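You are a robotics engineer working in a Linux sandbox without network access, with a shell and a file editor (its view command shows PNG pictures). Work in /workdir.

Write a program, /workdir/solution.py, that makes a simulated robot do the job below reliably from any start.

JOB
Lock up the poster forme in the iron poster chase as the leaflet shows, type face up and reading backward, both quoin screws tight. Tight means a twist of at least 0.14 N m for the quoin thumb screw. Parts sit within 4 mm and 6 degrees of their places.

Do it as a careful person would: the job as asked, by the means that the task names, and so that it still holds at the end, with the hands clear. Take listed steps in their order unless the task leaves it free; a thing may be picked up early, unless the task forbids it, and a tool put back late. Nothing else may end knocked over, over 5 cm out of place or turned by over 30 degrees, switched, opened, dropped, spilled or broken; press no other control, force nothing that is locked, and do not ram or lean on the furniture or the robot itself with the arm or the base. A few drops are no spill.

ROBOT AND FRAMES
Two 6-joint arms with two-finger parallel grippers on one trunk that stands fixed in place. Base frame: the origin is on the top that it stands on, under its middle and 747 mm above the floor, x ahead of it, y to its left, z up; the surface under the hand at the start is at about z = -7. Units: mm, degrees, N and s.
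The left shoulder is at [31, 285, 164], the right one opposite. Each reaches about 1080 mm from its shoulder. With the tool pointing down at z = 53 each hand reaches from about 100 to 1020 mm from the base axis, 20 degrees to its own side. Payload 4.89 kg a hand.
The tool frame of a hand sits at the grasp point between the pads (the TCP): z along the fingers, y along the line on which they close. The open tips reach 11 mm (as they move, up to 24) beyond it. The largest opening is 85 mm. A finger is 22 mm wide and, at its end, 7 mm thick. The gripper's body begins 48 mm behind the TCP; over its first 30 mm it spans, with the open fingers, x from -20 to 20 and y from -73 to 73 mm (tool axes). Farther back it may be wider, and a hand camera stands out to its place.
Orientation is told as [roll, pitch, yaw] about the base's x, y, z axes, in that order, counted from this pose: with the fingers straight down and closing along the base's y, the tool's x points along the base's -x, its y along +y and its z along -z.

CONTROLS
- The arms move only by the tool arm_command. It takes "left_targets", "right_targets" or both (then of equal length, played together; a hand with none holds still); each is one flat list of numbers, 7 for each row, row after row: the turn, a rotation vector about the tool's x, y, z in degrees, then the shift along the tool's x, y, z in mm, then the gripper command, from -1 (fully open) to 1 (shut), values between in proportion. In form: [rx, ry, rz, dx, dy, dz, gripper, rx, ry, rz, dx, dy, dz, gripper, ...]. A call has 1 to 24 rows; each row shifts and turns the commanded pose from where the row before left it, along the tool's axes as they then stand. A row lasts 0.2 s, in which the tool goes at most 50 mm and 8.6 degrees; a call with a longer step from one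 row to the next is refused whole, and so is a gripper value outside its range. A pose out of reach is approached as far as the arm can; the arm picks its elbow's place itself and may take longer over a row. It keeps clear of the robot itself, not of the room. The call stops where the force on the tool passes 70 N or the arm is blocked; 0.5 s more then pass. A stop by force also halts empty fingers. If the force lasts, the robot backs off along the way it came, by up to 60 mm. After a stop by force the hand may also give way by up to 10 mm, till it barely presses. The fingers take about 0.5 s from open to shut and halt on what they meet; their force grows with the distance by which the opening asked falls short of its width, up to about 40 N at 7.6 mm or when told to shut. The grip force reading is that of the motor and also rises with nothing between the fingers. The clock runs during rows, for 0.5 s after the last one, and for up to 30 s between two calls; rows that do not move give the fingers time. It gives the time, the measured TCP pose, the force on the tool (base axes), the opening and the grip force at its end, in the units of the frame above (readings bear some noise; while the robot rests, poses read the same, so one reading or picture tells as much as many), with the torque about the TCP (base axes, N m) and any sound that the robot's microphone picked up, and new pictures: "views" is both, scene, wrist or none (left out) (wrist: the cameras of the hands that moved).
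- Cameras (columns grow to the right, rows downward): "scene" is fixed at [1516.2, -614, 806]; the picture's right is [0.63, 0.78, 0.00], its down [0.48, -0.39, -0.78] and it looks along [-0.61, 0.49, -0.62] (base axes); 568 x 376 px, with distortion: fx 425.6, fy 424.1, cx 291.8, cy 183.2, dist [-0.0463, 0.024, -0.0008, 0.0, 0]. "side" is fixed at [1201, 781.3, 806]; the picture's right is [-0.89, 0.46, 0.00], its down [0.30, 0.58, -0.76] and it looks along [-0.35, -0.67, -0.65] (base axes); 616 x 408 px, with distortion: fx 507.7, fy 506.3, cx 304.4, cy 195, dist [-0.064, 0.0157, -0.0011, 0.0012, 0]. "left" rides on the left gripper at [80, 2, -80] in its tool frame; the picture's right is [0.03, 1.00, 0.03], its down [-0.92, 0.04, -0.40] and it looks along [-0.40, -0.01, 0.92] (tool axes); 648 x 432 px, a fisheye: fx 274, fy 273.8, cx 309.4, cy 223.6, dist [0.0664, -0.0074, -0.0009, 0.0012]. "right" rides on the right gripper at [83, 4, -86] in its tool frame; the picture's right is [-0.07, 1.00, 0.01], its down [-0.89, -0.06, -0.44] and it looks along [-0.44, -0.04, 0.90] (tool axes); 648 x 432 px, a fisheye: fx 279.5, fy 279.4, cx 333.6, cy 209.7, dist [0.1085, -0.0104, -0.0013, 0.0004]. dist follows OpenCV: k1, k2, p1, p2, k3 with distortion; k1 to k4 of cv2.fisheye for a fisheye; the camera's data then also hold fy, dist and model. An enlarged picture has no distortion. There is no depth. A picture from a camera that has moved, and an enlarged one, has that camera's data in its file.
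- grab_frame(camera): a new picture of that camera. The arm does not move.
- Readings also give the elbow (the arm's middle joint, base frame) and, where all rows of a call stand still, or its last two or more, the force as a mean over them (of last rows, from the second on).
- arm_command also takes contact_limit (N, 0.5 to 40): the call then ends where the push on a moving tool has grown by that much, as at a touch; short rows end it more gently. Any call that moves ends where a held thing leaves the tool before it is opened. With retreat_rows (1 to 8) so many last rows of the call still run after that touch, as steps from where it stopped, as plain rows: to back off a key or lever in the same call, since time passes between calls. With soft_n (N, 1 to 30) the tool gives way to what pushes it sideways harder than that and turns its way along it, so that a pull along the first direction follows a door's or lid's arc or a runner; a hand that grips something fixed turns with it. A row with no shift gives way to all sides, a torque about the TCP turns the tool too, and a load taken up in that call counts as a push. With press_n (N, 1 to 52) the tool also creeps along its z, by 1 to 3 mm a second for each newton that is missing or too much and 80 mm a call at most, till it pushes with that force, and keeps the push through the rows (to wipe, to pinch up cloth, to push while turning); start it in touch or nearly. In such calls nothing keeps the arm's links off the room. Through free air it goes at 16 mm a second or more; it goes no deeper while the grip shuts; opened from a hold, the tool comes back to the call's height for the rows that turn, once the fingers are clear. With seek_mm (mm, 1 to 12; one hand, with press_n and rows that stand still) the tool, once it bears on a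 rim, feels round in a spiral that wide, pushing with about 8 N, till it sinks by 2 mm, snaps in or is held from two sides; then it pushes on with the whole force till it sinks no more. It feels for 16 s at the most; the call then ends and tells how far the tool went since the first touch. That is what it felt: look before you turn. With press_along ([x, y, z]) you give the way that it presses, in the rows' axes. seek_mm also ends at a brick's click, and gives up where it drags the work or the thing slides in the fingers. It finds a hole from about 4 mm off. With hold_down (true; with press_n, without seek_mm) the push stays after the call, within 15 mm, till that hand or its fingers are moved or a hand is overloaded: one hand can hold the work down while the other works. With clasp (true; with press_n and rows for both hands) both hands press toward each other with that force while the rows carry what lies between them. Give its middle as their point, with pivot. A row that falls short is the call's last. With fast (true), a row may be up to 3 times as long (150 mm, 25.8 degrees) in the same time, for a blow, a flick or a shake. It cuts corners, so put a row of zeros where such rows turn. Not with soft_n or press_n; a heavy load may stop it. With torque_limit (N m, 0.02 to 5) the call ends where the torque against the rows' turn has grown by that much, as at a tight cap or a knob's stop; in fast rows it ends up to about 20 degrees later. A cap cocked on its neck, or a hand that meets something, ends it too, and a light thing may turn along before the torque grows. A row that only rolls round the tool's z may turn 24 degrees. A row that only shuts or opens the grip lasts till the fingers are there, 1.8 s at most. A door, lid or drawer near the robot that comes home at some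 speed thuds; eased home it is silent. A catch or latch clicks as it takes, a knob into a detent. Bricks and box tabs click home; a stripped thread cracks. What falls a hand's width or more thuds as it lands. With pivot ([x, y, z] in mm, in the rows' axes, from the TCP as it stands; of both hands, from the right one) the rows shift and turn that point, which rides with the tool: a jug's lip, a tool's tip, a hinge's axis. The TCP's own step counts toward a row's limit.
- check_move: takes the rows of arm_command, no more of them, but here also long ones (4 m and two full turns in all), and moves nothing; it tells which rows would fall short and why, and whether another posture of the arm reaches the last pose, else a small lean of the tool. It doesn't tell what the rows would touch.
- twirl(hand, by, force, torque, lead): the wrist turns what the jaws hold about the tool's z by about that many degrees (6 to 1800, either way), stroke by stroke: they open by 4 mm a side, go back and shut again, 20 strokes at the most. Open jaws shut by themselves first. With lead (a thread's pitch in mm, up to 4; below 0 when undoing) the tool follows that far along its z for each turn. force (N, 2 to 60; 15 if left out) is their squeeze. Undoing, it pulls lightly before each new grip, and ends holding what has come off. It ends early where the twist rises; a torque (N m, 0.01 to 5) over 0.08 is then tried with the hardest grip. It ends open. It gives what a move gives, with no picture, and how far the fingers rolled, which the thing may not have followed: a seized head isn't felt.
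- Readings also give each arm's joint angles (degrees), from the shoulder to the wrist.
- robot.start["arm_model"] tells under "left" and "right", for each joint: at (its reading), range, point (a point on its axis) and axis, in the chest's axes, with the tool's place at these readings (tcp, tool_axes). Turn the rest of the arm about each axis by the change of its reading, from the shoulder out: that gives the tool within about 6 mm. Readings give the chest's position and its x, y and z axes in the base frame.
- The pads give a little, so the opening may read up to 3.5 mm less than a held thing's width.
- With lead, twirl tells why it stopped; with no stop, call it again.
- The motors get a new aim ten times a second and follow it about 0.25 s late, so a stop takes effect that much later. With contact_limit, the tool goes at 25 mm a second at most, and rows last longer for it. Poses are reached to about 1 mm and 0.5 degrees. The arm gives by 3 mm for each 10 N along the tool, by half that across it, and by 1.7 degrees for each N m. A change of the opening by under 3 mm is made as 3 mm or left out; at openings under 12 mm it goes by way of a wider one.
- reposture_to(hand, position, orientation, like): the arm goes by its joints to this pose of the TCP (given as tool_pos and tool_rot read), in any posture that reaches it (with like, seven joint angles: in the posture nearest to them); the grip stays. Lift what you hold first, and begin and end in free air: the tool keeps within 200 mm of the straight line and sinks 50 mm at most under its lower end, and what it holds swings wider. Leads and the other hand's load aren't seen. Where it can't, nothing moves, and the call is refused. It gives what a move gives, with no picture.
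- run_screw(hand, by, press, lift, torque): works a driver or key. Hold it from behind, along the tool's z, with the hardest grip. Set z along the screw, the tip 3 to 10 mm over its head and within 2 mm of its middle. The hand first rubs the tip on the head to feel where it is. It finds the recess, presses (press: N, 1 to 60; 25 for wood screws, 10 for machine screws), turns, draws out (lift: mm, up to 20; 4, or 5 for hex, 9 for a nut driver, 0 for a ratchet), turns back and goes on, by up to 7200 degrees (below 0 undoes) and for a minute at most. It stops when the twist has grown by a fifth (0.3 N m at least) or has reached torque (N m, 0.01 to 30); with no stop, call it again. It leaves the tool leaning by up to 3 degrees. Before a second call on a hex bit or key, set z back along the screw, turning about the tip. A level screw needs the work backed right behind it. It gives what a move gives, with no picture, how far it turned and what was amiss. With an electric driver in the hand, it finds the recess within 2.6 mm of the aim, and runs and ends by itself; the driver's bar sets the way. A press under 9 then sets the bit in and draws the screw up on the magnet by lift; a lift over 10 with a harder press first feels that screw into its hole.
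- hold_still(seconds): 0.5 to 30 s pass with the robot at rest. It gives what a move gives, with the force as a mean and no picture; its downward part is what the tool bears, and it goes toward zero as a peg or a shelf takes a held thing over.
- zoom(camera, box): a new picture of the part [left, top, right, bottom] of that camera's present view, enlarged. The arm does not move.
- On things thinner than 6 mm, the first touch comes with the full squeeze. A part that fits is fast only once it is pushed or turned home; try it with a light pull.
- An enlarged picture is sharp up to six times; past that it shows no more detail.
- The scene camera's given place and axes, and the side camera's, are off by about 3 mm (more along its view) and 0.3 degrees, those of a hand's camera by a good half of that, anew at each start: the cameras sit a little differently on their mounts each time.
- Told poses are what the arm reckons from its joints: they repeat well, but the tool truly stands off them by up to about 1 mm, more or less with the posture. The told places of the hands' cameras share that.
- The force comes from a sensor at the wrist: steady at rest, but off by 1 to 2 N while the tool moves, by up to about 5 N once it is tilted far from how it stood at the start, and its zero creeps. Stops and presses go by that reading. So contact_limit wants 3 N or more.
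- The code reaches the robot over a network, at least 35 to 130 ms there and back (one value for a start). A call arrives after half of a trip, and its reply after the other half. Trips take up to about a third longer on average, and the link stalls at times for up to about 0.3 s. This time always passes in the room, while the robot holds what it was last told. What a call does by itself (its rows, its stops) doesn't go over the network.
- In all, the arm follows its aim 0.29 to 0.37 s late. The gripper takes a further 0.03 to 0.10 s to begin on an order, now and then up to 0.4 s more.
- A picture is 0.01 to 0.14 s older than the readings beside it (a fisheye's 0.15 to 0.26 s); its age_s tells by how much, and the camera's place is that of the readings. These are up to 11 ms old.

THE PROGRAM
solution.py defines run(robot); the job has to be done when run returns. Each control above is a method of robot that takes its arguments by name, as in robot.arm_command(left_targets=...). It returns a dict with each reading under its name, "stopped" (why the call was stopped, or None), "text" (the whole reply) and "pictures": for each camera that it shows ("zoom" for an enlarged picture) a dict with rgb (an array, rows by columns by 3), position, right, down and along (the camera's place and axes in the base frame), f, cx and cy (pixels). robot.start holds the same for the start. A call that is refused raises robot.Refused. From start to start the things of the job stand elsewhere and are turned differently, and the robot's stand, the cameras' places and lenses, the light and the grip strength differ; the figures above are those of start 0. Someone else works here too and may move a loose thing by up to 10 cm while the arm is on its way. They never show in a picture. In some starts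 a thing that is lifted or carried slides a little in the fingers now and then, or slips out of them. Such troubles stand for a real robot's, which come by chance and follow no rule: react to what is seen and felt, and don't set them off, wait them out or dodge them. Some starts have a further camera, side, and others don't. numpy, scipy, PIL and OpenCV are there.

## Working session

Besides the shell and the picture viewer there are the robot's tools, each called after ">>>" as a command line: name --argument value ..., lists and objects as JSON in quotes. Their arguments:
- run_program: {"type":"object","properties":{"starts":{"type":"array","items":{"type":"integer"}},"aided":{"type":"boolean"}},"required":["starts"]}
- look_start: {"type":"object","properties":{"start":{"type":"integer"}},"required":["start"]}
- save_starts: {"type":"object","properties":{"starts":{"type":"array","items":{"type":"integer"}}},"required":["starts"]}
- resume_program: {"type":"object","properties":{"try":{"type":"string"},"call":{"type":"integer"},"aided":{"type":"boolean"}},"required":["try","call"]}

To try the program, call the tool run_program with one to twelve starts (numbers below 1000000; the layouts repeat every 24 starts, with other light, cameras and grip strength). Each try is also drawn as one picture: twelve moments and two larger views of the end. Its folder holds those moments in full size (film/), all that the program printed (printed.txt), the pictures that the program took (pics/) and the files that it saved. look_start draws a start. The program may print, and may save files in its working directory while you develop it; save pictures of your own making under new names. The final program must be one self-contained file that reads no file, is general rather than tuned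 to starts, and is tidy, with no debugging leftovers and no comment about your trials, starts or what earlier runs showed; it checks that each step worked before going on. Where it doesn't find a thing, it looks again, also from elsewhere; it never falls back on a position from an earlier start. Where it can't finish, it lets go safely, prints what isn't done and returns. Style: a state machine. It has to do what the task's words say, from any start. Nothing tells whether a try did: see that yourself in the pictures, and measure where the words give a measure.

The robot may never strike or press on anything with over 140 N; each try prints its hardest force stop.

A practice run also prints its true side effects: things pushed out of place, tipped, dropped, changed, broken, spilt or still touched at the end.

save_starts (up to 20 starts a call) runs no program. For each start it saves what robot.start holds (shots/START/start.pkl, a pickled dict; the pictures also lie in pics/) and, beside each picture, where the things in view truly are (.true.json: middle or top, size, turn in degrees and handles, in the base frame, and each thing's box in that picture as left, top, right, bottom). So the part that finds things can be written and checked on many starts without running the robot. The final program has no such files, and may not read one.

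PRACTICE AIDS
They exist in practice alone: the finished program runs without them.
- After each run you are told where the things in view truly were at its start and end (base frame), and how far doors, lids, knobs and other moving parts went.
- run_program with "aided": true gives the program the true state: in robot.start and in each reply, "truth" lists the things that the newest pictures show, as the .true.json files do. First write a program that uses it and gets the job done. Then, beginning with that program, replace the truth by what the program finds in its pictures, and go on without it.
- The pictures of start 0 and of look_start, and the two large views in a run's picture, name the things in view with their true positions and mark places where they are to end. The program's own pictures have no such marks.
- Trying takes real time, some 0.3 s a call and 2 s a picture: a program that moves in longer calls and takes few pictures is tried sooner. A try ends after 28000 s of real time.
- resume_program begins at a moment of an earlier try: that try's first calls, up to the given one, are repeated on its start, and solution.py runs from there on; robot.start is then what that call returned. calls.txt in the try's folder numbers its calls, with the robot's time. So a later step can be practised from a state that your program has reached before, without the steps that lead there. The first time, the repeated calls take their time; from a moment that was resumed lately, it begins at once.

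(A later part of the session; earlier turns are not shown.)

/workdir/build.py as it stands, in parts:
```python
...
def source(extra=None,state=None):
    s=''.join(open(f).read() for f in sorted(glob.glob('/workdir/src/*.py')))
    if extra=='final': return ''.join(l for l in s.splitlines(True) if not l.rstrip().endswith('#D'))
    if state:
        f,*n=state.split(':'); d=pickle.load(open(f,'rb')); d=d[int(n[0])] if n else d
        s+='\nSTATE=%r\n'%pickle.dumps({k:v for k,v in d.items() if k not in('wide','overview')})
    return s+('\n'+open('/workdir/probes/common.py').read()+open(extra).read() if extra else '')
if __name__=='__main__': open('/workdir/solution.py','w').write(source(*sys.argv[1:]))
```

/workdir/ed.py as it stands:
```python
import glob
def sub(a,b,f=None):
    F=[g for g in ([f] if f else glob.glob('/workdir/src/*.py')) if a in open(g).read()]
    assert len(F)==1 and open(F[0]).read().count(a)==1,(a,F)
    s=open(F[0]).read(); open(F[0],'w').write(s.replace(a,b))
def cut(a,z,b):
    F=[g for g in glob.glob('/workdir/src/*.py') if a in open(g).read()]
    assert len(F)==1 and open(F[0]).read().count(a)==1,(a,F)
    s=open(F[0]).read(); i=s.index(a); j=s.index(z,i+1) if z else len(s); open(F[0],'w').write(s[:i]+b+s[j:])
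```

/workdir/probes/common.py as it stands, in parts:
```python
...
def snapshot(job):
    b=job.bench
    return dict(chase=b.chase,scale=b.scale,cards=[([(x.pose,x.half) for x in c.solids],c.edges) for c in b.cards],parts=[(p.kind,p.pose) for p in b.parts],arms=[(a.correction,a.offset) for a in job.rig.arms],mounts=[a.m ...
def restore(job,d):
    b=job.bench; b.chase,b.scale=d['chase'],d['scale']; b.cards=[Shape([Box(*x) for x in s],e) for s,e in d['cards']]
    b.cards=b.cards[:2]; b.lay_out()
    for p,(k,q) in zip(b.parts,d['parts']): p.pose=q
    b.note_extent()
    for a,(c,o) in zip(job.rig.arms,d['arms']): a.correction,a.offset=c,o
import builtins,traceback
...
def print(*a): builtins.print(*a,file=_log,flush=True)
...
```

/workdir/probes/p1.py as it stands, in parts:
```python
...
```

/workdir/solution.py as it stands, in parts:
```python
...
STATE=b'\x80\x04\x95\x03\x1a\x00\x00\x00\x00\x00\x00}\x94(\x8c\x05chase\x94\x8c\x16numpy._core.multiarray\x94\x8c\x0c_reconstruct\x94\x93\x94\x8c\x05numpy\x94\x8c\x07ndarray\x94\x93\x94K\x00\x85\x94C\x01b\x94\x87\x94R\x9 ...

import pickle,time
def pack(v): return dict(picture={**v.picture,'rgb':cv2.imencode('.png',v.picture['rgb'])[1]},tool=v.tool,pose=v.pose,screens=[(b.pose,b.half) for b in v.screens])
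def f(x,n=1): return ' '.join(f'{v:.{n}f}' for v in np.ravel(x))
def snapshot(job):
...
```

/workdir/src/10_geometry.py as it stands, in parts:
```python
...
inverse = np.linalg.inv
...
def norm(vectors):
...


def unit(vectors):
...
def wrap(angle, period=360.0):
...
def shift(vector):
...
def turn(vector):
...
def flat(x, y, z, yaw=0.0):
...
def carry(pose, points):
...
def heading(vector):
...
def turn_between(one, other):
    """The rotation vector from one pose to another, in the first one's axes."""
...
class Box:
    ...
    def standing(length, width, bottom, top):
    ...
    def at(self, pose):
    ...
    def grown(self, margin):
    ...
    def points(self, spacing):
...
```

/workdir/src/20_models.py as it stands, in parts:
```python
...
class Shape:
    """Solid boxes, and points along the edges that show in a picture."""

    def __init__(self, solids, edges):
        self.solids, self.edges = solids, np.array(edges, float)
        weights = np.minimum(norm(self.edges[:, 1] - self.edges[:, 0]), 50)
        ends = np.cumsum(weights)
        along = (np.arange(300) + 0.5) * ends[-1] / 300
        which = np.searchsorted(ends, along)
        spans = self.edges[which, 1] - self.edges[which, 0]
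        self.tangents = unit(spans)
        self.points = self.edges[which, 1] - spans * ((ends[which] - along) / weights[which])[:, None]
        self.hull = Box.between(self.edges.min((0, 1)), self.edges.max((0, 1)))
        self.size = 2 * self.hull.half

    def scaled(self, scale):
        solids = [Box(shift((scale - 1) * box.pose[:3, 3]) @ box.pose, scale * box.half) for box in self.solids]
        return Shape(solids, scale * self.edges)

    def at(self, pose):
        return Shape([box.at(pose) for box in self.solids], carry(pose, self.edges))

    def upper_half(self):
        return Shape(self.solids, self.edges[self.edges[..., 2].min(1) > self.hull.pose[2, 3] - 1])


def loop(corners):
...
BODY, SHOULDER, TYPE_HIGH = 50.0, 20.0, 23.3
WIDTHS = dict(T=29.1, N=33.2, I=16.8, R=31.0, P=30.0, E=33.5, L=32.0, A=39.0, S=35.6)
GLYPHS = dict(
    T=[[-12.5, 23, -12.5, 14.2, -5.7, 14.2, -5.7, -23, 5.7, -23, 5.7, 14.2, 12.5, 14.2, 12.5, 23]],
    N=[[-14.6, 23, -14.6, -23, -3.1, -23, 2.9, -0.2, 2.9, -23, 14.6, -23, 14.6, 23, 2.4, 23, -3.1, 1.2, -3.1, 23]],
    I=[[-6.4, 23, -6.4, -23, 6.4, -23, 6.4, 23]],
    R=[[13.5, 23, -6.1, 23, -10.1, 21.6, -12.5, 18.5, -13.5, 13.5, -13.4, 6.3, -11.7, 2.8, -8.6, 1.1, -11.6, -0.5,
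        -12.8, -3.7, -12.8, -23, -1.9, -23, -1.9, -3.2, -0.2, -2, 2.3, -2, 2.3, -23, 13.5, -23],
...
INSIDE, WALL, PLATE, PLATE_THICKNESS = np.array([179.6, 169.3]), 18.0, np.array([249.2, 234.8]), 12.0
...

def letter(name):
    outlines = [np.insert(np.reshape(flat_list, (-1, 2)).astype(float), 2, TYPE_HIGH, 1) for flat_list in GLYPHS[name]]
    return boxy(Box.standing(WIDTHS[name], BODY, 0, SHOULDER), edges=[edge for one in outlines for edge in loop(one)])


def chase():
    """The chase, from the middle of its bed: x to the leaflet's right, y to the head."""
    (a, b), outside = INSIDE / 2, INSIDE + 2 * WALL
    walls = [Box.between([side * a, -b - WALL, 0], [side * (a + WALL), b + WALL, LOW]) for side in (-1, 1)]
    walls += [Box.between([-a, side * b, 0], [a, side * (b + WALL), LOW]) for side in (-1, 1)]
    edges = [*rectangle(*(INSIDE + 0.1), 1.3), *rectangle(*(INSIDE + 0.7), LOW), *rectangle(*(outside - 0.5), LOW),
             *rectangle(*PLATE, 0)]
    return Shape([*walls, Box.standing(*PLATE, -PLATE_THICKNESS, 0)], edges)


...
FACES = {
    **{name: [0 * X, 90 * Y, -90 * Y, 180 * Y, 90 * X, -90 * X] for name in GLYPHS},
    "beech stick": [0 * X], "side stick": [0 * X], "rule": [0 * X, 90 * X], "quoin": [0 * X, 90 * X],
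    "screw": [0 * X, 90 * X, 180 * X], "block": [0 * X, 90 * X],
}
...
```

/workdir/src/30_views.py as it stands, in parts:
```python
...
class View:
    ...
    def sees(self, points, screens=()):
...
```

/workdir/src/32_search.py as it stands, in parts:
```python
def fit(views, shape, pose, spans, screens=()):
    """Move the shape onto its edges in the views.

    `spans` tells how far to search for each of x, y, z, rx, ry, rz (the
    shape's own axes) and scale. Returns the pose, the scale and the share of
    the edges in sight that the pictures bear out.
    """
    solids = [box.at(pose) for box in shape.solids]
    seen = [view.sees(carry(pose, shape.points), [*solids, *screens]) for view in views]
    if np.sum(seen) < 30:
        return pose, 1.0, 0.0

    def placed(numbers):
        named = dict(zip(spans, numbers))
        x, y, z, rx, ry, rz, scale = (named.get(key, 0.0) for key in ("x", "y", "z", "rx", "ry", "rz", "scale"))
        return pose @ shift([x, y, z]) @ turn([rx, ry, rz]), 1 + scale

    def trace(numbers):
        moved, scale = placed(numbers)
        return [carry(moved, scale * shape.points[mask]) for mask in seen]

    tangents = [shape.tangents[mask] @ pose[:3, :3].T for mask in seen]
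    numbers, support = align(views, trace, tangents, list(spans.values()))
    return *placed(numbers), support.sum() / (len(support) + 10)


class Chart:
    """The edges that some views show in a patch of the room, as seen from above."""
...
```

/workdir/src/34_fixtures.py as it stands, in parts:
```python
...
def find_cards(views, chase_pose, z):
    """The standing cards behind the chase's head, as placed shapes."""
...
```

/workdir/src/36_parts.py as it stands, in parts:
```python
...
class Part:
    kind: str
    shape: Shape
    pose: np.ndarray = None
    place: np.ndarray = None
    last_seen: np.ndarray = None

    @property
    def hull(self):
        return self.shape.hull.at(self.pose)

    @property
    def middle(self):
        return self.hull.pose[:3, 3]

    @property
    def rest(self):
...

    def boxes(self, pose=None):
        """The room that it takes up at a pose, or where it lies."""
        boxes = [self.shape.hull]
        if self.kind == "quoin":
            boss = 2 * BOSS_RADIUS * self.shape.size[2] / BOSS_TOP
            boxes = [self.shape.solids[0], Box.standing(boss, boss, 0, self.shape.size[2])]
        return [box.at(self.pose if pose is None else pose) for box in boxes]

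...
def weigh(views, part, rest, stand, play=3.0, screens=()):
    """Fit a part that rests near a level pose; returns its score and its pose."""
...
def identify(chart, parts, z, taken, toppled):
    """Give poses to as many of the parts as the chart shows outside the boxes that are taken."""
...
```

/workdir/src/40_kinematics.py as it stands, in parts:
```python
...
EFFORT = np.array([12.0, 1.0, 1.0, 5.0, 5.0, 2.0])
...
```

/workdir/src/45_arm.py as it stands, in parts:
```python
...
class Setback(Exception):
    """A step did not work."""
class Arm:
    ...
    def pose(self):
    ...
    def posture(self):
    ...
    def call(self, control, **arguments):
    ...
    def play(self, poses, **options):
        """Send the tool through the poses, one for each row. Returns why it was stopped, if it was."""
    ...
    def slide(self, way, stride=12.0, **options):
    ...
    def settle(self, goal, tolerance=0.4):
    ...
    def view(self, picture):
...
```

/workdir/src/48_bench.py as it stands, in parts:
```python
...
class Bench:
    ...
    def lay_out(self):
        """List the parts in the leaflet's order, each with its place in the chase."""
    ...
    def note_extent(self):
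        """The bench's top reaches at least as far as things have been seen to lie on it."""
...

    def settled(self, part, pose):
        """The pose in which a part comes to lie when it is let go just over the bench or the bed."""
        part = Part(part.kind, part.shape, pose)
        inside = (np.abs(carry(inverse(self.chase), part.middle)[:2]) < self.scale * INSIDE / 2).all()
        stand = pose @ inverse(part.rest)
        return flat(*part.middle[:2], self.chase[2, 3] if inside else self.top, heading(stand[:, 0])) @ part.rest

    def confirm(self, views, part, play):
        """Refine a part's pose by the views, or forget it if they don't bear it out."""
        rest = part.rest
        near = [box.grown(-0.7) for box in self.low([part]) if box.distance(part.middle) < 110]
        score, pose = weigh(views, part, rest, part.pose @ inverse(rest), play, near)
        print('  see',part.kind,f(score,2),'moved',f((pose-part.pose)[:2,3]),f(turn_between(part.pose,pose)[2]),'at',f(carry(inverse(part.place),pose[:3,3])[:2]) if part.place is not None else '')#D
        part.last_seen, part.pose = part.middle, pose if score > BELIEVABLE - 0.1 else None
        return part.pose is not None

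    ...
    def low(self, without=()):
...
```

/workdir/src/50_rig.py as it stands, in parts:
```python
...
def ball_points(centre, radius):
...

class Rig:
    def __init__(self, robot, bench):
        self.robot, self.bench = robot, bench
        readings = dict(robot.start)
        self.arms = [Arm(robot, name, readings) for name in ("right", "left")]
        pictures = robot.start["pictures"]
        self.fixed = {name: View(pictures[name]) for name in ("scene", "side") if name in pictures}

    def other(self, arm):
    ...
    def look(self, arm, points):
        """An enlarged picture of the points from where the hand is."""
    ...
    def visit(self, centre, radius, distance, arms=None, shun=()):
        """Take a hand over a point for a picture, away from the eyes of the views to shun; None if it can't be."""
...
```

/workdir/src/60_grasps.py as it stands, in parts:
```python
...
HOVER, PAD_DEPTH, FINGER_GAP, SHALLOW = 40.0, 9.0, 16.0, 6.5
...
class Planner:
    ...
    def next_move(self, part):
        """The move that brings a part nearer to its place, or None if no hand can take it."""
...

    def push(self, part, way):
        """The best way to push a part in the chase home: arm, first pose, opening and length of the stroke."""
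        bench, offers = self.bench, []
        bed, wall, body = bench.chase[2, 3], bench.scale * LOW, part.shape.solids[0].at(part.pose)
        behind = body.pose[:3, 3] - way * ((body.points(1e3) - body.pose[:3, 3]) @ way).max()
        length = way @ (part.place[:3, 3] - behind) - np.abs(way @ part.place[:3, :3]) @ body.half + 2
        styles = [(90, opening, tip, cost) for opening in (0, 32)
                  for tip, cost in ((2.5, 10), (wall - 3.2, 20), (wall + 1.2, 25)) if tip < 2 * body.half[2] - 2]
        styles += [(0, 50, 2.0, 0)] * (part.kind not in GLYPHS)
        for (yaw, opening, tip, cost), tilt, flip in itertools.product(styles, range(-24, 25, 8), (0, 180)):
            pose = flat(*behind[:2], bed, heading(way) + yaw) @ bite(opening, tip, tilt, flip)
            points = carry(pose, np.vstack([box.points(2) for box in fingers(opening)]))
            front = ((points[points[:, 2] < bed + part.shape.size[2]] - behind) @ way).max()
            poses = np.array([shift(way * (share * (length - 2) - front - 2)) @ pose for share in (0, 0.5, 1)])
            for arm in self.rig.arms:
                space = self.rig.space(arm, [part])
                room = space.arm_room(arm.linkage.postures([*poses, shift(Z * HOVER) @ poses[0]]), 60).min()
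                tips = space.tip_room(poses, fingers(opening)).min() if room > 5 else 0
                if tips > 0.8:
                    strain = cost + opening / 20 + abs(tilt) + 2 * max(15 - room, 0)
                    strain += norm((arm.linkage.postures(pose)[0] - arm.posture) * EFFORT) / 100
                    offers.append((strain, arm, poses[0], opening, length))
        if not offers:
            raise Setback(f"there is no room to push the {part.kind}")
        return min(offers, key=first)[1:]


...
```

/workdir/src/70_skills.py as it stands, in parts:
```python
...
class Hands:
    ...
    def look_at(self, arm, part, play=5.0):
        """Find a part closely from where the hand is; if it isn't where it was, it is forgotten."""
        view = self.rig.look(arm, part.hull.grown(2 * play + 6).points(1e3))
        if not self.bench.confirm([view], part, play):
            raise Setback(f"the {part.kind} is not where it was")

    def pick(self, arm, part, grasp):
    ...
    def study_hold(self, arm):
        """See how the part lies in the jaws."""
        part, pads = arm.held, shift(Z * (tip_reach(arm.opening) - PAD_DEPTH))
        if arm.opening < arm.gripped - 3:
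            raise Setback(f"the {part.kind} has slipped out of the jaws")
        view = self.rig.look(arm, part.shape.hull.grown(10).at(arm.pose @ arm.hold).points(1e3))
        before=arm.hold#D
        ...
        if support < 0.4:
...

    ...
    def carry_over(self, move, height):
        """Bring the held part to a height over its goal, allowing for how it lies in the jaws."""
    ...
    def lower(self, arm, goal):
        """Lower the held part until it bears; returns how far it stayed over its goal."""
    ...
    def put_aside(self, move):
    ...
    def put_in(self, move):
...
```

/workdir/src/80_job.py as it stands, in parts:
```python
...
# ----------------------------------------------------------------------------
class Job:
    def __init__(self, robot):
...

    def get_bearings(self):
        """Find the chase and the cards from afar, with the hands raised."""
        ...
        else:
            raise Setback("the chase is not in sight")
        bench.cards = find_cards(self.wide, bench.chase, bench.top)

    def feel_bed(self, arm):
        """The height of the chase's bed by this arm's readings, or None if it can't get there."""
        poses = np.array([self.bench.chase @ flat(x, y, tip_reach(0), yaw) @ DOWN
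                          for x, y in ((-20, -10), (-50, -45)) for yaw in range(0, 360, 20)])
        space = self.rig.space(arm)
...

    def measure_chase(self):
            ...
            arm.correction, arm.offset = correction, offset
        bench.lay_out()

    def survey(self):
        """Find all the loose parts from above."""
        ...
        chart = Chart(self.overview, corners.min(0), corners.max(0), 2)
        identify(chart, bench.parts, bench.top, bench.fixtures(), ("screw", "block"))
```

```bash
cd /workdir && python - <<'EOF'
from ed import *
sub("((-20, -10), (-50, -45))","((-20, -10), (-50, -45), (55, -25))")
sub("arm.posture) * EFFORT) / 100\n                    offers","arm.posture) * EFFORT) / 50\n                    offers")
EOF
python build.py probes/p1.py runs/017_start9/world.pkl
```

```text
(no output)
```

>>> resume_program --try "runs/017_start9" --call 52 --aided true

```text
start 9: the program ran to its end; ended at 221 s after 103 calls; force stops 0; side effects: none; picture: runs/018_start9/film.png
truly, at the start (base frame, mm): poster letter p middle [340.0, -228.0, 7.0], turned 91.0 degrees; poster letter r middle [204.0, -398.0, 7.0], turned 176.0 degrees; poster letter i middle [304.0, -334.0, 7.0], turned -1.0 degrees; poster letter n middle [509.0, -456.0, 7.0], turned -139.0 degrees; poster letter t middle [246.0, -296.0, 7.0], turned 11.0 degrees; poster letter s middle [227.0, -196.0, 7.0], turned -74.0 degrees; poster letter a middle [385.0, -305.0, 7.0], turned -173.0 degrees; poster letter l middle [388.0, -433.0, 7.0], turned 102.0 degrees; poster letter e middle [390.0, -159.0, 7.0], turned -58.0 degrees; beech furniture stick middle [971.0, -325.0, 3.0], turned -17.0 degrees; beech furniture stick middle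 [655.0, -469.0, 3.0], turned -71.0 degrees; brass rule middle [819.0, -319.0, 7.0], turned 19.0 degrees; red side stick middle [845.0, -126.0, 3.0], turned 4.0 degrees; steel quoin middle [881.0, -411.0, 7.0], turned 169.0 degrees; steel quoin middle [108.0, -284.0, 7.0], turned -35.0 degrees; quoin thumb screw middle [769.0, -172.0, 9.0], turned 133.0 degrees
truly, at the end (base frame, mm): poster letter p middle [340.0, -228.0, 7.0], turned 91.0 degrees; poster letter r middle [204.0, -398.0, 7.0], turned 176.0 degrees; poster letter i middle [319.0, -283.0, 7.0], turned -2.0 degrees; poster letter n middle [524.0, -203.0, 18.0], turned -176.0 degrees; poster letter t middle [495.0, -206.0, 18.0], turned 4.0 degrees; poster letter s middle [227.0, -196.0, 7.0], turned -74.0 degrees; poster letter a middle [385.0, -305.0, 7.0], turned -173.0 degrees; poster letter l middle [388.0, -433.0, 7.0], turned 102.0 degrees; poster letter e middle [390.0, -159.0, 7.0], turned -58.0 degrees; beech furniture stick middle [971.0, -325.0, 3.0], turned -17.0 degrees; beech furniture stick middle [545.0, -171.0, 15.0], turned 4.0 degrees; brass rule middle [819.0, -319.0, 7.0], turned 19.0 degrees; red side stick middle [845.0, -126.0, 3.0], turned 4.0 degrees; steel quoin middle [881.0, -411.0, 7.0], turned 169.0 degrees; steel quoin middle [108.0, -284.0, 7.0], turned -35.0 degrees; quoin thumb screw middle [769.0, -172.0, 9.0], turned 133.0 degrees
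EXC Setback('the I is not where it was')
```

```bash
cd /workdir && cat runs/018*/log.txt | head -120
```

```text
0 beech stick right 0.0 True 92.8
  see beech stick 0.84 moved -0.2 -0.5 -0.1 at 90.2 -305.3
  grip 15.7 15.5 34.1 err 0.1 -0.6 -0.7 F 0.5 -0.1 0.3
  lifted F 0.1 0.3 -0.5 -0.040 0.020 -0.010
  hold -0.1 0.1 1.0 r 0.2 0.1 0.2 0.78
  hold -0.5 0.0 -0.4 r 0.2 -0.4 -0.0 0.87
  lowered -0.5 off -1.0 -0.2 -0.5 F 0.1 -0.1 0.2
  slid 0.6 -15.8 0.7 F 0.7 0.2 -0.5
  see beech stick 0.74 moved -0.4 0.3 -0.2 at 0.2 -15.5
  pushed True open 50 17.9 17.4 F 0.5 -1.6 -0.6
  see beech stick 0.78 moved 0.0 -0.7 0.4 at 0.2 -0.7
1 T right 9.0 True 137.9
  see T 0.83 moved 0.5 0.1 -0.2 at -254.1 -73.8
  grip 46.1 45.9 29.6 err 0.1 -0.1 -0.5 F 0.0 -1.0 -0.6
  lifted F -0.4 -0.9 -1.6 0.130 -0.030 -0.030
  hold 0.3 0.2 -0.3 r 0.2 -0.2 0.3 0.83
  hold -0.2 -0.1 0.4 r -0.1 -0.0 0.0 0.86
  lowered 0.1 off 0.1 0.7 0.1 F -0.5 -1.0 -0.3
  slid 0.6 -15.4 0.6 F 0.2 -1.2 -0.9
  see T 0.79 moved 0.1 0.1 0.2 at 0.6 -15.3
  pushed True open 0 17.3 16.5 F -0.1 -0.6 -0.2
  see T 0.75 moved 0.6 -0.2 0.3 at 1.2 -0.2
2 N right 0.0 True 179.3
  see N 0.68 moved -0.1 0.5 -1.4 at -31.4 -251.0
  grip 46.1 45.9 32.0 err 0.2 0.2 -0.2 F 0.3 -0.3 0.6
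  lifted F 0.0 0.0 -0.9 0.000 0.000 0.010
  hold -0.7 0.3 0.1 r 0.4 0.1 0.2 0.64
  hold 1.8 0.1 -2.4 r -0.5 -1.5 -0.5 0.66
  lowered 2.5 off 0.8 0.4 2.5 F 0.1 -0.5 0.2
  slid -0.6 -16.1 3.5 F 1.0 -0.5 -0.1
  see N 0.61 moved 1.4 -0.1 -0.2 at 0.7 -16.3
  pushed True open 0 18.4 17.9 F 0.2 -1.4 -0.1
  see N 0.58 moved 0.1 -0.1 0.3 at 0.8 -0.1
3 I right 5.0 True 218.1
  see I 0.15 moved -2.0 2.1 -8.5 at -253.5 -113.3
Traceback (most recent call last):
  File "solution.py", line 1570, in run
    try: main(robot)
         ~~~~^^^^^^^
  File "solution.py", line 1587, in main
    H.pick(m.arm,p,m.grasp)
    ~~~~~~^^^^^^^^^^^^^^^^^
  File "solution.py", line 1374, in pick
    self.look_at(arm, part)
    ~~~~~~~~~~~~^^^^^^^^^^^
  File "solution.py", line 1370, in look_at
    raise Setback(f"the {part.kind} is not where it was")
<run_path>.Setback: the I is not where it was
```

```bash
cd /workdir && ls runs/018_start9/pics/*.png | tail -16 | xargs -n1 basename | tr '\n' ' '; cat > show.py <<'EOF'
import sys,glob,cv2,numpy as np
def sheet(files,cols=4,w=375,h=260):
    ims=[]
    for f in files:
        im=cv2.imread(f) if isinstance(f,str) else f; k=min(w/im.shape[1],h/im.shape[0]); im=cv2.resize(im,None,fx=k,fy=k,interpolation=cv2.INTER_AREA)[:h,:w]
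        o=np.zeros((h,w,3),'u1'); o[:im.shape[0],:im.shape[1]]=im
        if isinstance(f,str): cv2.putText(o,f.split('/')[-1][:-4],(2,14),0,.5,(0,255,255),1,cv2.LINE_AA)
        ims.append(o)
    ims+=[ims[0]*0]*(-len(ims)%cols)
    cv2.imwrite('/workdir/v/a.png',np.vstack([np.hstack(ims[i:i+cols]) for i in range(0,len(ims),cols)]))
if __name__=='__main__':
    F=sys.argv[1:]; c=min(len(F),4 if len(F)>6 or len(F)==4 else 3); w=min(1500//c,640); sheet(F,c,w,w*7//10)
EOF
python show.py $(ls runs/018_start9/pics/*.png | tail -16 | sed -n '1,3p;5p;11,13p;15p')
```

```text
073_zoom.png 081_zoom.png 085_zoom.png 098_zoom.png 109_zoom.png 112_zoom.png 121_zoom.png 125_zoom.png 135_zoom.png 145_zoom.png 149_zoom.png 156_zoom.png 160_zoom.png 170_zoom.png 180_zoom.png 183_zoom.png 
```

View /workdir/v/a.png

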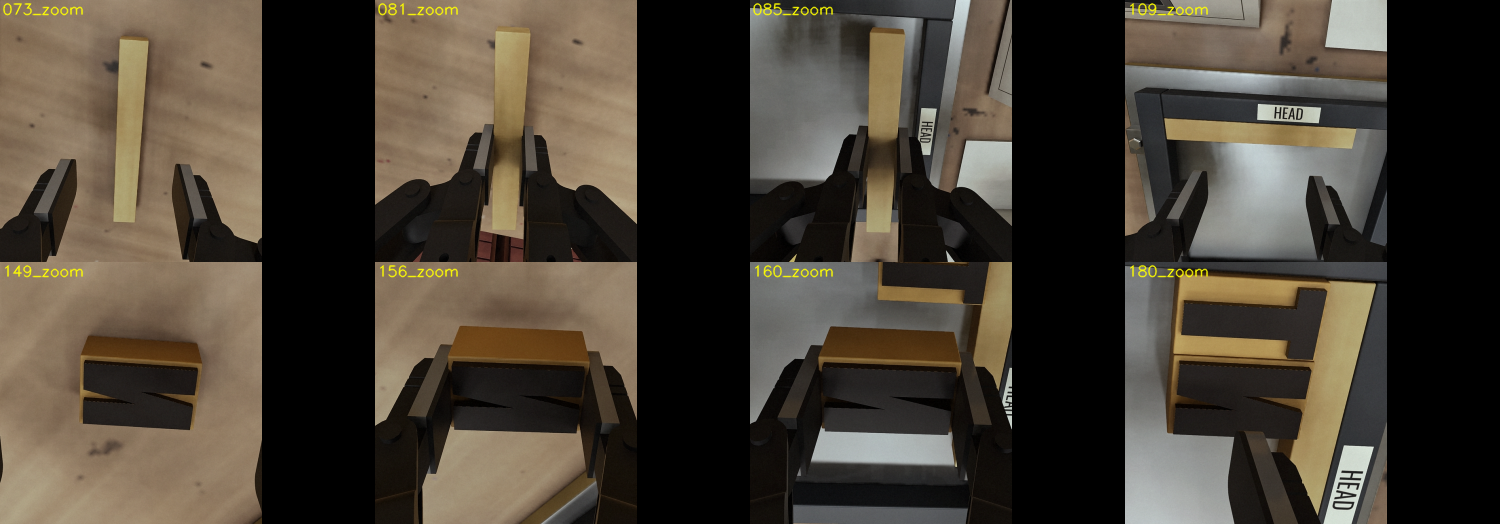

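```bash
cd /workdir && python - <<'EOF'
from ed import *
sub('''    """Solid boxes, and points along the edges that show in a picture."""

    def __init__(self, solids, edges):
        self.solids, self.edges = solids, np.array(edges, float)
''','''    """Solid boxes, and points along the edges that show in a picture.

    The last edges may have `sides`: directions from which alone they show.
    """

    def __init__(self, solids, edges, sides=()):
        self.solids, self.edges = solids, np.array(edges, float)
        self.sides = np.vstack([np.zeros((len(edges) - len(sides), 3)), *sides])
''')
sub("        weights = np.minimum(norm(self.edges[:, 1] - self.edges[:, 0]), 50)\n","        weights = np.minimum(norm(self.edges[:, 1] - self.edges[:, 0]), 50)\n")
sub("        self.tangents = unit(spans)\n","        self.tangents, self.facings = unit(spans), self.sides[which]\n")
sub("return Shape(solids, scale * self.edges)","return Shape(solids, scale * self.edges, self.sides)")
sub("for box in self.solids], carry(pose, self.edges))","for box in self.solids], carry(pose, self.edges), self.sides @ pose[:3, :3].T)")
sub('''        return Shape(self.solids, self.edges[self.edges[..., 2].min(1) > self.hull.pose[2, 3] - 1])
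''','''        return Shape(self.solids, self.edges[self.edges[..., 2].min(1) > self.hull.pose[2, 3] - 1])
''')
sub("np.vstack([np.zeros((len(edges) - len(sides), 3)), *sides])","np.vstack([np.zeros((len(edges) - len(sides), 3)), np.reshape(sides, (-1, 3))])")
cut("def letter(name):","def chase():",'''def letter(name):
    """A letter's body, with the outline of its relief: the foot of its near walls and the top of its far ones."""
    body, edges, sides = Box.standing(WIDTHS[name], BODY, 0, SHOULDER), [], []
    for index, flat_list in enumerate(GLYPHS[name]):
        outline = np.reshape(flat_list, (-1, 2)).astype(np.float32)
        sense = np.sign(cv2.contourArea(outline, oriented=True)) * (-1 if index else 1)
        for z, side in ((SHOULDER, sense), (TYPE_HIGH, -sense)):
            for one, other in loop(np.insert(outline, 2, z, 1)):
                edges.append((one, other))
                sides.append(side * np.cross(other - one, Z))
    return Shape([body], [*body.edges(), *edges], sides)


''')
sub('''    seen = [view.sees(carry(pose, shape.points), [*solids, *screens]) for view in views]
''','''    points, facings = carry(pose, shape.points), shape.facings @ pose[:3, :3].T
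    seen = [view.sees(points, [*solids, *screens]) & ((facings * (view.eye - points)).sum(1) >= 0) for view in views]
''')
sub("self.rig.look(arm, part.hull.grown(2 * play + 6).points(1e3))","self.rig.look(arm, surroundings(part.hull))")
sub("self.rig.look(arm, part.shape.hull.grown(10).at(arm.pose @ arm.hold).points(1e3))","self.rig.look(arm, surroundings(part.shape.hull.at(arm.pose @ arm.hold)))")
sub('''class Rig:''','''def surroundings(box):
    return np.vstack([box.grown(12).points(1e3), ball_points(box.pose[:3, 3], 70)])


class Rig:''')
sub('''        print('  see',''','''        if part.kind in ("N", "S") and not self.in_chase(part.middle):
            rival, spun = weigh(views, part, rest, pose @ inverse(rest) @ turn(Z * 180), 1, near)
            part.lead += score - rival
            print('  lead',f([score,rival,part.lead],2))#D
            if part.lead < 0:
                score, pose, part.lead = rival, spun, -part.lead
        print('  see',''')
sub("    last_seen: np.ndarray = None\n","    last_seen: np.ndarray = None\n    lead: float = 0.0   # how much better it has looked this way round than the other\n    home: bool = False  # pushed until it bore, or screwed tight\n")
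sub('''        inside = (np.abs(carry(inverse(self.chase), part.middle)[:2]) < self.scale * INSIDE / 2).all()
        stand = pose @ inverse(part.rest)
        return flat(*part.middle[:2], self.chase[2, 3] if inside else self.top, heading(stand[:, 0])) @ part.rest
''','''        stand, z = pose @ inverse(part.rest), self.chase[2, 3] if self.in_chase(part.middle) else self.top
        return flat(*part.middle[:2], z, heading(stand[:, 0])) @ part.rest
''')
sub('''    def settled(self''','''    def in_chase(self, points):
        return (np.abs(carry(inverse(self.chase), points)[..., :2]) < self.scale * INSIDE / 2).all(-1)

    def settled(self''')
sub('''    def boxes(self, pose=None):''','''    def near_place(self, distance, angle):
        if self.pose is None or self.pose[2, 2] < 0.99:
            return False
        period = 360 if self.kind in GLYPHS and self.kind != "I" else 180
        askew = abs(wrap(heading(self.pose[:, 0]) - heading(self.place[:, 0]), period))
        return norm((self.pose - self.place)[:3, 3]) < distance and (askew < angle or self.kind == "screw")

    def boxes(self, pose=None):''')
sub('''        self.look_at(arm, part)
        spare''','''        expected = part.pose
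        self.look_at(arm, part)
        if norm(turn_between(expected, part.pose)) > 30:
            raise Setback(f"the {part.kind} lies the other way round")
        spare''')
sub('''    def push(self, part, way):
        """Push a part in the chase until it bears."""''','''    def seat(self, move):
        """Stand a screw in its boss."""
        arm, part = move.arm, move.part
        self.carry_over(move, 14)
        arm.settle(shift(Z * 4) @ move.goal @ inverse(arm.hold), 0.3)
        if self.lower(arm, move.goal) > -0.8:
            stopped = arm.play([arm.pose] * 3, press_n=4, seek_mm=3)
            print('  seek',stopped,arm.readings['text'][-400:],f(carry(inverse(move.goal),(arm.pose@arm.hold)[:3,3])))#D
        for _ in range(2):#D
            r=arm.call("twirl", hand=arm.name, by=1800, torque=0.22, lead=1.0)#D
            print('  twirl',{k:v for k,v in r.items() if not k.startswith(('left','right','chest','text'))},[l for l in r['text'].split('\\n') if not l.startswith(('left','right','chest'))],f(carry(inverse(move.goal),(arm.pose@arm.hold)[:3,3])),arm.posture[5])#D
        arm.held = None
        part.pose, part.home = part.place, True
        arm.asked = arm.opening
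        arm.slide(Z * HOVER)
        self.rig.look(arm, surroundings(part.hull))#D

    def push(self, part, way):
        """Push a part in the chase until it bears."""''')
cut("class Job:","    def get_bearings",'''class State(Enum):
    GET_BEARINGS = auto()
    MEASURE_CHASE = auto()
    SURVEY = auto()
    CHOOSE = auto()
    SEARCH = auto()
    FETCH = auto()
    DELIVER = auto()
    PUSH = auto()
    RECOVER = auto()
    END = auto()


class Job:
    """Each state is the method of its name, which returns the next state."""

    def __init__(self, robot):
        self.bench = Bench()
        self.rig = Rig(robot, self.bench)
        self.planner = Planner(self.rig)
        self.hands = Hands(self.rig, self.planner)
        self.wide, self.overview = [], []
        self.part, self.move = None, None
        self.setbacks = 0

    def run(self, state=State.GET_BEARINGS):
        while state is not State.END:
            note(self,state)#D
            try:
                state = getattr(self, state.name.lower())()
            except Setback as setback:
                print(setback)
                self.setbacks += 1
                state = State.RECOVER if self.setbacks < 4 else State.END

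''')
sub("        bench.cards = find_cards(self.wide, bench.chase, bench.top)\n","        bench.cards = find_cards(self.wide, bench.chase, bench.top)\n        return State.MEASURE_CHASE\n")
sub("        bench.lay_out()\n","        bench.lay_out()\n        return State.SURVEY\n")
sub('''("screw", "block"))
''','''("screw", "block"))
        bench.note_extent()
        return State.CHOOSE

    def choose(self):
        """Decide what the first step of the leaflet that is still open needs."""
        steps = self.bench.parts[:-1]
        backing = dict(zip(steps[-4:-2], steps[-6:-4]))
        for part in steps:
            self.part = part
            if part.pose is None:
                return State.SEARCH
            if part.near_place(3.6 if part in backing.values() else 2.5, 3):
                continue
            if part in backing and not backing[part].home:
                self.part = backing[part]
                return State.PUSH
            if part.kind not in ("quoin", "screw") and part.near_place(FINGER_GAP + 4, 6):
                return State.PUSH
            return State.FETCH
        return State.END

    def search(self):
        """Look for a lost part round the spot where it was last seen."""
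        bench, part, views = self.bench, self.part, []
        for _ in range(2):
            views += filter(None, [self.rig.visit(part.last_seen, 190, 290, shun=views)])
            chart = Chart(views, part.last_seen - 200, part.last_seen + 200, 1.5)
            identify(chart, bench.parts, bench.top, bench.low(), FACES)
            if part.pose is not None:
                return State.CHOOSE
        raise Setback(f"the {part.kind} was not found")

    def fetch(self):
        self.move = self.planner.next_move(self.part)
        if self.move is None:
            raise Setback("rake")
        print(' ',self.move.arm.name,self.move.grasp.cost,self.move.setting is not None)#D
        self.hands.pick(self.move.arm, self.part, self.move.grasp)
        return State.DELIVER

    def deliver(self):
        if not self.move.setting:
            self.hands.put_aside(self.move)
        elif self.part.kind == "screw":
            self.hands.seat(self.move)
        else:
            self.hands.put_in(self.move)
            if self.part.kind == "quoin":
                screw = self.bench.parts[self.bench.parts.index(self.part) + 2]
                screw.place[:2, 3] = self.part.pose[:2, 3]
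        return State.CHOOSE

    def push(self):
        self.hands.push(self.part, self.part.place[:3, 1])
        self.part.home = True
        return State.CHOOSE

    def recover(self):
        for arm in self.rig.arms:
            if arm.held:
                return State.END
            if arm.pose[2, 3] < self.bench.top + 75:
                arm.slide(Z * HOVER)
        return State.CHOOSE
''')
EOF
cat >> probes/common.py <<'EOF'
_S={}; _n=[0]
def note(job,state):
    if job.bench.parts: _S[_n[0]]=snapshot(job); pickle.dump(_S,open('S.pkl','wb'))
    if state.name not in('CHOOSE','DELIVER'): print(f'[{_n[0]}]',state.name,job.part and job.part.kind,'t',job.rig.arms[0].readings['t'])
_call=Arm.call
def _counted(self,control,**a):
    _n[0]+=1; r=_call(self,control,**a); return r
Arm.call=_counted
EOF
python - <<'EOF'
import sys; sys.path.insert(0,'/workdir')
from ed import *
sub("mounts=[a.mount for a in job.rig.arms])","home=[p.home for p in b.parts],extent=b.extent,places=[p.place for p in b.parts],seen=[p.last_seen for p in b.parts])",'probes/common.py')
for g in ('off.py','probes/common.py'): sub("    b.note_extent()\n","    b.extent=d.get('extent',b.extent); b.note_extent()\n    for p,h,q,s in zip(b.parts,d.get('home',[]),d.get('places',[]),d.get('seen',[])): p.home,p.place,p.last_seen=h,q,s\n",g)
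EOF
cat > probes/full.py <<'EOF'
def main(robot):
    job=Job(robot)
    if 'STATE' in globals(): restore(job,pickle.loads(STATE)); job.run(State.CHOOSE)
    else: job.run()
EOF
python build.py probes/full.py; tail -3 runs/018_start9/calls.txt | cut -c1-200; head -8 runs/017_start9/calls.txt | cut -c1-120
```

```text
153 220.4 s arm_command
154 221.2 s arm_command
155 221.3 s zoom
1 1.5 s arm_command
2 3.1 s arm_command
3 3.2 s grab_frame
4 3.2 s grab_frame
5 4.1 s arm_command
6 4.2 s grab_frame
7 5.0 s arm_command
8 5.1 s grab_frame
```

>>> run_program --starts '[63,10]'

```text
start 63: the program ran to its end; ended at 813 s after 547 calls; force stops 0; side effects: wf quoin1 is still touched; picture: runs/019_start63/film.png
truly, at the start (base frame, mm): poster letter p middle [874.0, -364.0, 9.0], turned 130.0 degrees; poster letter r middle [666.0, -331.0, 9.0], turned -155.0 degrees; poster letter i middle [703.0, -466.0, 9.0], turned 160.0 degrees; poster letter n middle [704.0, -248.0, 9.0], turned -164.0 degrees; poster letter t middle [884.0, -442.0, 9.0], turned 75.0 degrees; poster letter s middle [641.0, -250.0, 9.0], turned 95.0 degrees; poster letter a middle [928.0, -105.0, 9.0], turned -156.0 degrees; poster letter l middle [905.0, -252.0, 9.0], turned 146.0 degrees; poster letter e middle [829.0, -259.0, 9.0], turned -79.0 degrees; beech furniture stick middle [962.0, 66.0, 6.0], turned 154.0 degrees; beech furniture stick middle [708.0, 138.0, 6.0], turned 70.0 degrees; brass rule middle [855.0, 427.0, 9.0], turned -138.0 degrees; red side stick middle [610.0, 166.0, 6.0], turned 97.0 degrees; steel quoin middle [834.0, 249.0, 10.0], turned -150.0 degrees; steel quoin middle [784.0, -566.0, 10.0], turned 154.0 degrees; quoin thumb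 screw middle [615.0, 332.0, 11.0], turned 68.0 degrees
truly, at the end (base frame, mm): poster letter p middle [673.0, -41.0, 21.0], turned 93.0 degrees; poster letter r middle [674.0, -72.0, 21.0], turned 93.0 degrees; poster letter i middle [676.0, -95.0, 21.0], turned -87.0 degrees; poster letter n middle [677.0, -119.0, 21.0], turned 93.0 degrees; poster letter t middle [678.0, -150.0, 21.0], turned 93.0 degrees; poster letter s middle [734.0, -41.0, 21.0], turned 93.0 degrees; poster letter a middle [736.0, -78.0, 21.0], turned 93.0 degrees; poster letter l middle [737.0, -112.0, 21.0], turned 93.0 degrees; poster letter e middle [739.0, -145.0, 21.0], turned 93.0 degrees; beech furniture stick middle [775.0, -90.0, 17.0], turned 93.0 degrees; beech furniture stick middle [643.0, -97.0, 17.0], turned 93.0 degrees; brass rule middle [706.0, -93.0, 21.0], turned 93.0 degrees; red side stick middle [714.0, -14.0, 17.0], turned 3.0 degrees; steel quoin middle [834.0, 249.0, 10.0], turned -150.0 degrees; steel quoin middle [788.0, -89.0, 37.0], turned -87.0 degrees; quoin thumb screw middle [615.0, 332.0, 11.0], turned 68.0 degrees

start 10: the program ran to its end; ended at 585 s after 380 calls; force stops 0; side effects: wf l is still touched; picture: runs/019_start10/film.png
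truly, at the start (base frame, mm): poster letter p middle [740.0, -526.0, 10.0], turned -71.0 degrees; poster letter r middle [637.0, -303.0, 10.0], turned 91.0 degrees; poster letter i middle [667.0, -375.0, 10.0], turned 61.0 degrees; poster letter n middle [743.0, -316.0, 10.0], turned -91.0 degrees; poster letter t middle [805.0, -429.0, 10.0], turned -1.0 degrees; poster letter s middle [654.0, -198.0, 10.0], turned -92.0 degrees; poster letter a middle [729.0, -231.0, 10.0], turned -137.0 degrees; poster letter l middle [965.0, -207.0, 10.0], turned -2.0 degrees; poster letter e middle [639.0, -487.0, 10.0], turned -88.0 degrees; beech furniture stick middle [843.0, 476.0, 6.0], turned -32.0 degrees; beech furniture stick middle [759.0, 185.0, 6.0], turned 82.0 degrees; brass rule middle [988.0, 15.0, 10.0], turned 65.0 degrees; red side stick middle [688.0, 224.0, 6.0], turned 75.0 degrees; steel quoin middle [960.0, 206.0, 10.0], turned 24.0 degrees; steel quoin middle [889.0, -432.0, 10.0], turned 100.0 degrees; quoin thumb screw middle [926.0, 57.0, 11.0], turned -29.0 degrees
truly, at the end (base frame, mm): poster letter p middle [711.0, 5.0, 22.0], turned 83.0 degrees; poster letter r middle [707.0, -27.0, 22.0], turned 83.0 degrees; poster letter i middle [704.0, -52.0, 22.0], turned 83.0 degrees; poster letter n middle [701.0, -78.0, 22.0], turned 83.0 degrees; poster letter t middle [697.0, -111.0, 22.0], turned 83.0 degrees; poster letter s middle [654.0, -198.0, 10.0], turned -92.0 degrees; poster letter a middle [729.0, -231.0, 10.0], turned -137.0 degrees; poster letter l middle [783.0, -81.0, 23.0], turned 83.0 degrees; poster letter e middle [763.0, -115.0, 22.0], turned 83.0 degrees; beech furniture stick middle [669.0, -47.0, 18.0], turned -97.0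 degrees; beech furniture stick middle [759.0, 185.0, 6.0], turned 82.0 degrees; brass rule middle [737.0, -56.0, 22.0], turned 83.0 degrees; red side stick middle [688.0, 224.0, 6.0], turned 75.0 degrees; steel quoin middle [960.0, 206.0, 10.0], turned 24.0 degrees; steel quoin middle [889.0, -432.0, 10.0], turned 100.0 degrees; quoin thumb screw middle [926.0, 57.0, 11.0], turned -29.0 degrees
```

```bash
cd /workdir; for r in runs/019*; do echo $r; grep -v '^  ' $r/log.txt | cut -d']' -f2 | tr '\n' ';'; echo; tail -42 $r/log.txt | cut -c1-500; done
```

```text
runs/019_start10
 GET_BEARINGS None t 0.0;chase 0.8336293; MEASURE_CHASE None t 5.0; 10.6; 10.6;), array([-0.1, -0. ,  0. ; SURVEY None t 81.0; FETCH beech stick t 104.3; PUSH beech stick t 156.7; FETCH T t 171.2; PUSH T t 207.1; FETCH N t 222.2; PUSH N t 262.4; FETCH I t 278.4; PUSH I t 310.1; FETCH R t 326.8; PUSH R t 358.1; FETCH P t 374.6; PUSH P t 410.4; FETCH rule t 427.2; FETCH rule t 460.2; PUSH rule t 494.0; FETCH E t 510.5; PUSH E t 543.9; FETCH L t 559.1;the L does not go down into the chase; RECOVER L t 585.1;
  see rule 0.77 moved -0.7 -0.3 0.0 at 100.0 -241.3
  grip 12.7 12.7 34.0 err 0.8 -1.7 5.1 F 1.7 1.4 -0.3
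  lifted F 0.9 -0.2 -3.8 -0.080 0.150 0.100
  hold -8.5 1.4 9.1 r 0.3 5.3 -0.3 0.72
  hold 9.3 0.1 -8.3 r 0.1 -5.3 0.2 0.79
  lowered 0.2 off -0.6 0.3 0.2 F 1.7 -0.4 -2.8
[293] FETCH rule t 460.2
  right 0.0 True
  see rule 0.76 moved 0.6 0.9 0.3 at -56.2 -168.9
  grip 12.7 12.7 33.9 err -0.5 0.7 -0.4 F -0.2 0.1 -0.2
  lifted F 0.0 -0.1 -2.9 0.030 0.010 0.010
  hold -0.2 0.1 1.6 r 0.4 -1.6 0.0 0.81
  hold 2.0 0.1 1.9 r 0.4 1.3 0.5 0.82
  lowered -2.4 off 0.4 0.1 -2.4 F -0.1 0.3 -2.4
  slid -1.1 -15.8 -1.5 F -0.1 0.7 -2.7
  see rule 0.88 moved -0.2 0.4 0.7 at -0.7 -15.5
[318] PUSH rule t 494.0
  pushed True open 50 18.7 18.8 F 1.8 0.0 -0.1
  see rule 0.75 moved 0.2 0.7 -0.9 at 0.0 -0.1
[327] FETCH E t 510.5
  right 0.0 True
  see E 0.70 moved -0.7 -0.3 -0.0 at -383.3 78.6
  grip 53.0 53.2 30.2 err 0.4 0.4 -0.1 F 0.4 0.1 0.4
  lifted F 0.0 0.5 -0.7 -0.070 0.020 0.010
  hold 1.6 0.1 -3.3 r 0.7 -0.8 0.6 0.57
  hold -0.7 0.0 1.0 r 0.1 -0.6 0.2 0.67
  lowered 2.8 off 0.3 -0.6 2.8 F -0.3 0.0 0.6
  slid -0.3 -16.5 4.3 F -0.3 0.8 -0.6
  see E 0.78 moved -0.0 1.5 0.5 at 1.2 -16.3
[351] PUSH E t 543.9
  pushed False open 0 18.4 19.8 F 4.2 0.6 -0.7
  see E 0.78 moved 0.0 -0.0 -0.8 at 1.2 -0.0
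[361] FETCH L t 559.1
  right 9.0 True
  see L 0.67 moved 0.2 0.2 0.1 at -100.5 -211.7
  grip 53.0 53.2 30.4 err 0.8 -0.7 5.0 F -0.1 -0.3 0.8
  lifted F -0.1 0.1 -1.1 -0.030 -0.030 0.000
  hold 2.2 -0.1 -3.7 r -0.1 -2.1 -0.0 0.59
  hold -0.2 0.1 0.4 r -0.1 0.0 -0.1 0.60
  lowered 3.6 off -1.1 0.5 3.6 F 1.0 0.2 0.7
the L does not go down into the chase
[380] RECOVER L t 585.1
runs/019_start63
 GET_BEARINGS None t 0.0;chase 0.87010974; MEASURE_CHASE None t 5.7; 14.8; 14.8;), array([-0.4, -0.1, -0.8; SURVEY None t 79.6; FETCH beech stick t 101.3;the beech stick is not where it was; RECOVER beech stick t 125.9; SEARCH beech stick t 127.6; FETCH beech stick t 130.8; PUSH beech stick t 162.2; FETCH T t 179.4; PUSH T t 212.9; FETCH N t 227.3; PUSH N t 259.6; FETCH I t 273.9; PUSH I t 305.6; FETCH R t 319.6; PUSH R t 351.6; FETCH P t 365.4; PUSH P t 398.6; FETCH rule t 414.2; PUSH rule t 450.4; FETCH E t 466.9; PUSH E t 506.4; FETCH L t 520.8; PUSH L t 550.8; FETCH A t 565.1; PUSH A t 599.5; FETCH S t 613.4; PUSH S t 647.6; FETCH beech stick t 662.3; FETCH side stick t 693.8; FETCH side stick t 727.3; PUSH side stick t 759.2; PUSH beech stick t 773.4; FETCH quoin t 789.3;the quoin does not go down into the chase; RECOVER quoin t 813.4;
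  pushed False open 0 18.1 19.2 F 3.1 1.2 0.4
  see S 0.78 moved -0.1 0.1 0.6 at 0.7 0.1
[441] FETCH beech stick t 662.3
  left 27.0 True
  see beech stick 0.87 moved 0.6 -0.8 0.0 at 146.2 -201.7
  grip 16.6 16.8 68.5 err 0.2 0.2 -0.6 F -1.4 0.8 -0.1
  lifted F -1.3 1.3 -0.6 -0.200 -0.230 -0.050
  hold -1.3 0.3 -2.9 r 1.3 -2.5 -0.0 0.56
  hold 0.8 -0.0 1.4 r 0.0 1.4 -0.2 0.70
  see beech stick 0.87 moved 0.0 0.1 0.3 at 0.1 -2.5
[463] FETCH side stick t 693.8
  right 55.5 False
  see side stick 0.81 moved -0.2 -1.3 0.0 at 94.2 -185.6
  grip 15.7 15.6 83.6 err 0.2 0.9 0.2 F 0.6 -0.9 -1.0
  lifted F 0.6 -1.1 -1.6 0.160 -0.020 0.000
  hold 0.4 -0.2 -1.5 r -0.2 -0.1 -0.2 0.82
  hold -0.7 0.1 2.3 r 0.1 -0.0 0.3 0.82
  lowered -0.8 off -0.1 0.1 -0.8 F 1.3 0.1 0.1
[485] FETCH side stick t 727.3
  right 0.0 True
  see side stick 0.84 moved 0.4 1.0 0.0 at 25.6 -202.3
  grip 15.7 15.6 84.8 err -0.3 0.2 0.0 F -0.8 0.9 0.8
  lifted F -0.4 0.1 -1.2 -0.050 -0.060 -0.010
  hold 0.3 0.2 0.2 r 0.1 0.6 0.2 0.84
  hold 0.3 0.1 0.4 r 0.0 0.4 -0.0 0.80
  see side stick 0.86 moved -0.1 3.0 0.1 at -0.6 -5.6
[508] PUSH side stick t 759.2
  pushed False open 32 8.1 9.5 F -0.9 3.9 0.8
  see side stick 0.83 moved 0.4 0.9 -0.3 at -1.0 -0.9
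[519] PUSH beech stick t 773.4
  pushed False open 32 4.6 6.5 F 3.3 1.5 0.1
  see beech stick 0.50 moved 2.9 -0.6 0.1 at -0.6 -2.8
[530] FETCH quoin t 789.3
  right 0.0 True
  see quoin 0.92 moved 0.2 -0.2 0.1 at -477.6 28.4
  grip 14.7 14.9 79.1 err -0.2 0.6 0.8 F -0.5 0.6 0.4
  lifted F -0.1 0.1 -2.6 -0.030 -0.030 -0.020
  hold 0.2 0.3 -0.5 r 0.0 -2.4 0.3 0.87
  hold -0.3 -0.2 -0.0 r -0.7 -0.0 -0.2 0.88
  lowered 16.5 off 0.3 0.2 16.5 F -0.2 0.1 -1.7
the quoin does not go down into the chase
[547] RECOVER quoin t 813.4
```

```bash
cd /workdir && python show.py $(ls runs/019_start63/pics/*.png | tail -14 | sed -n '1p;9,12p;14p'); cat runs/019_start10/printed.txt | head
```

```text
(no output)
```

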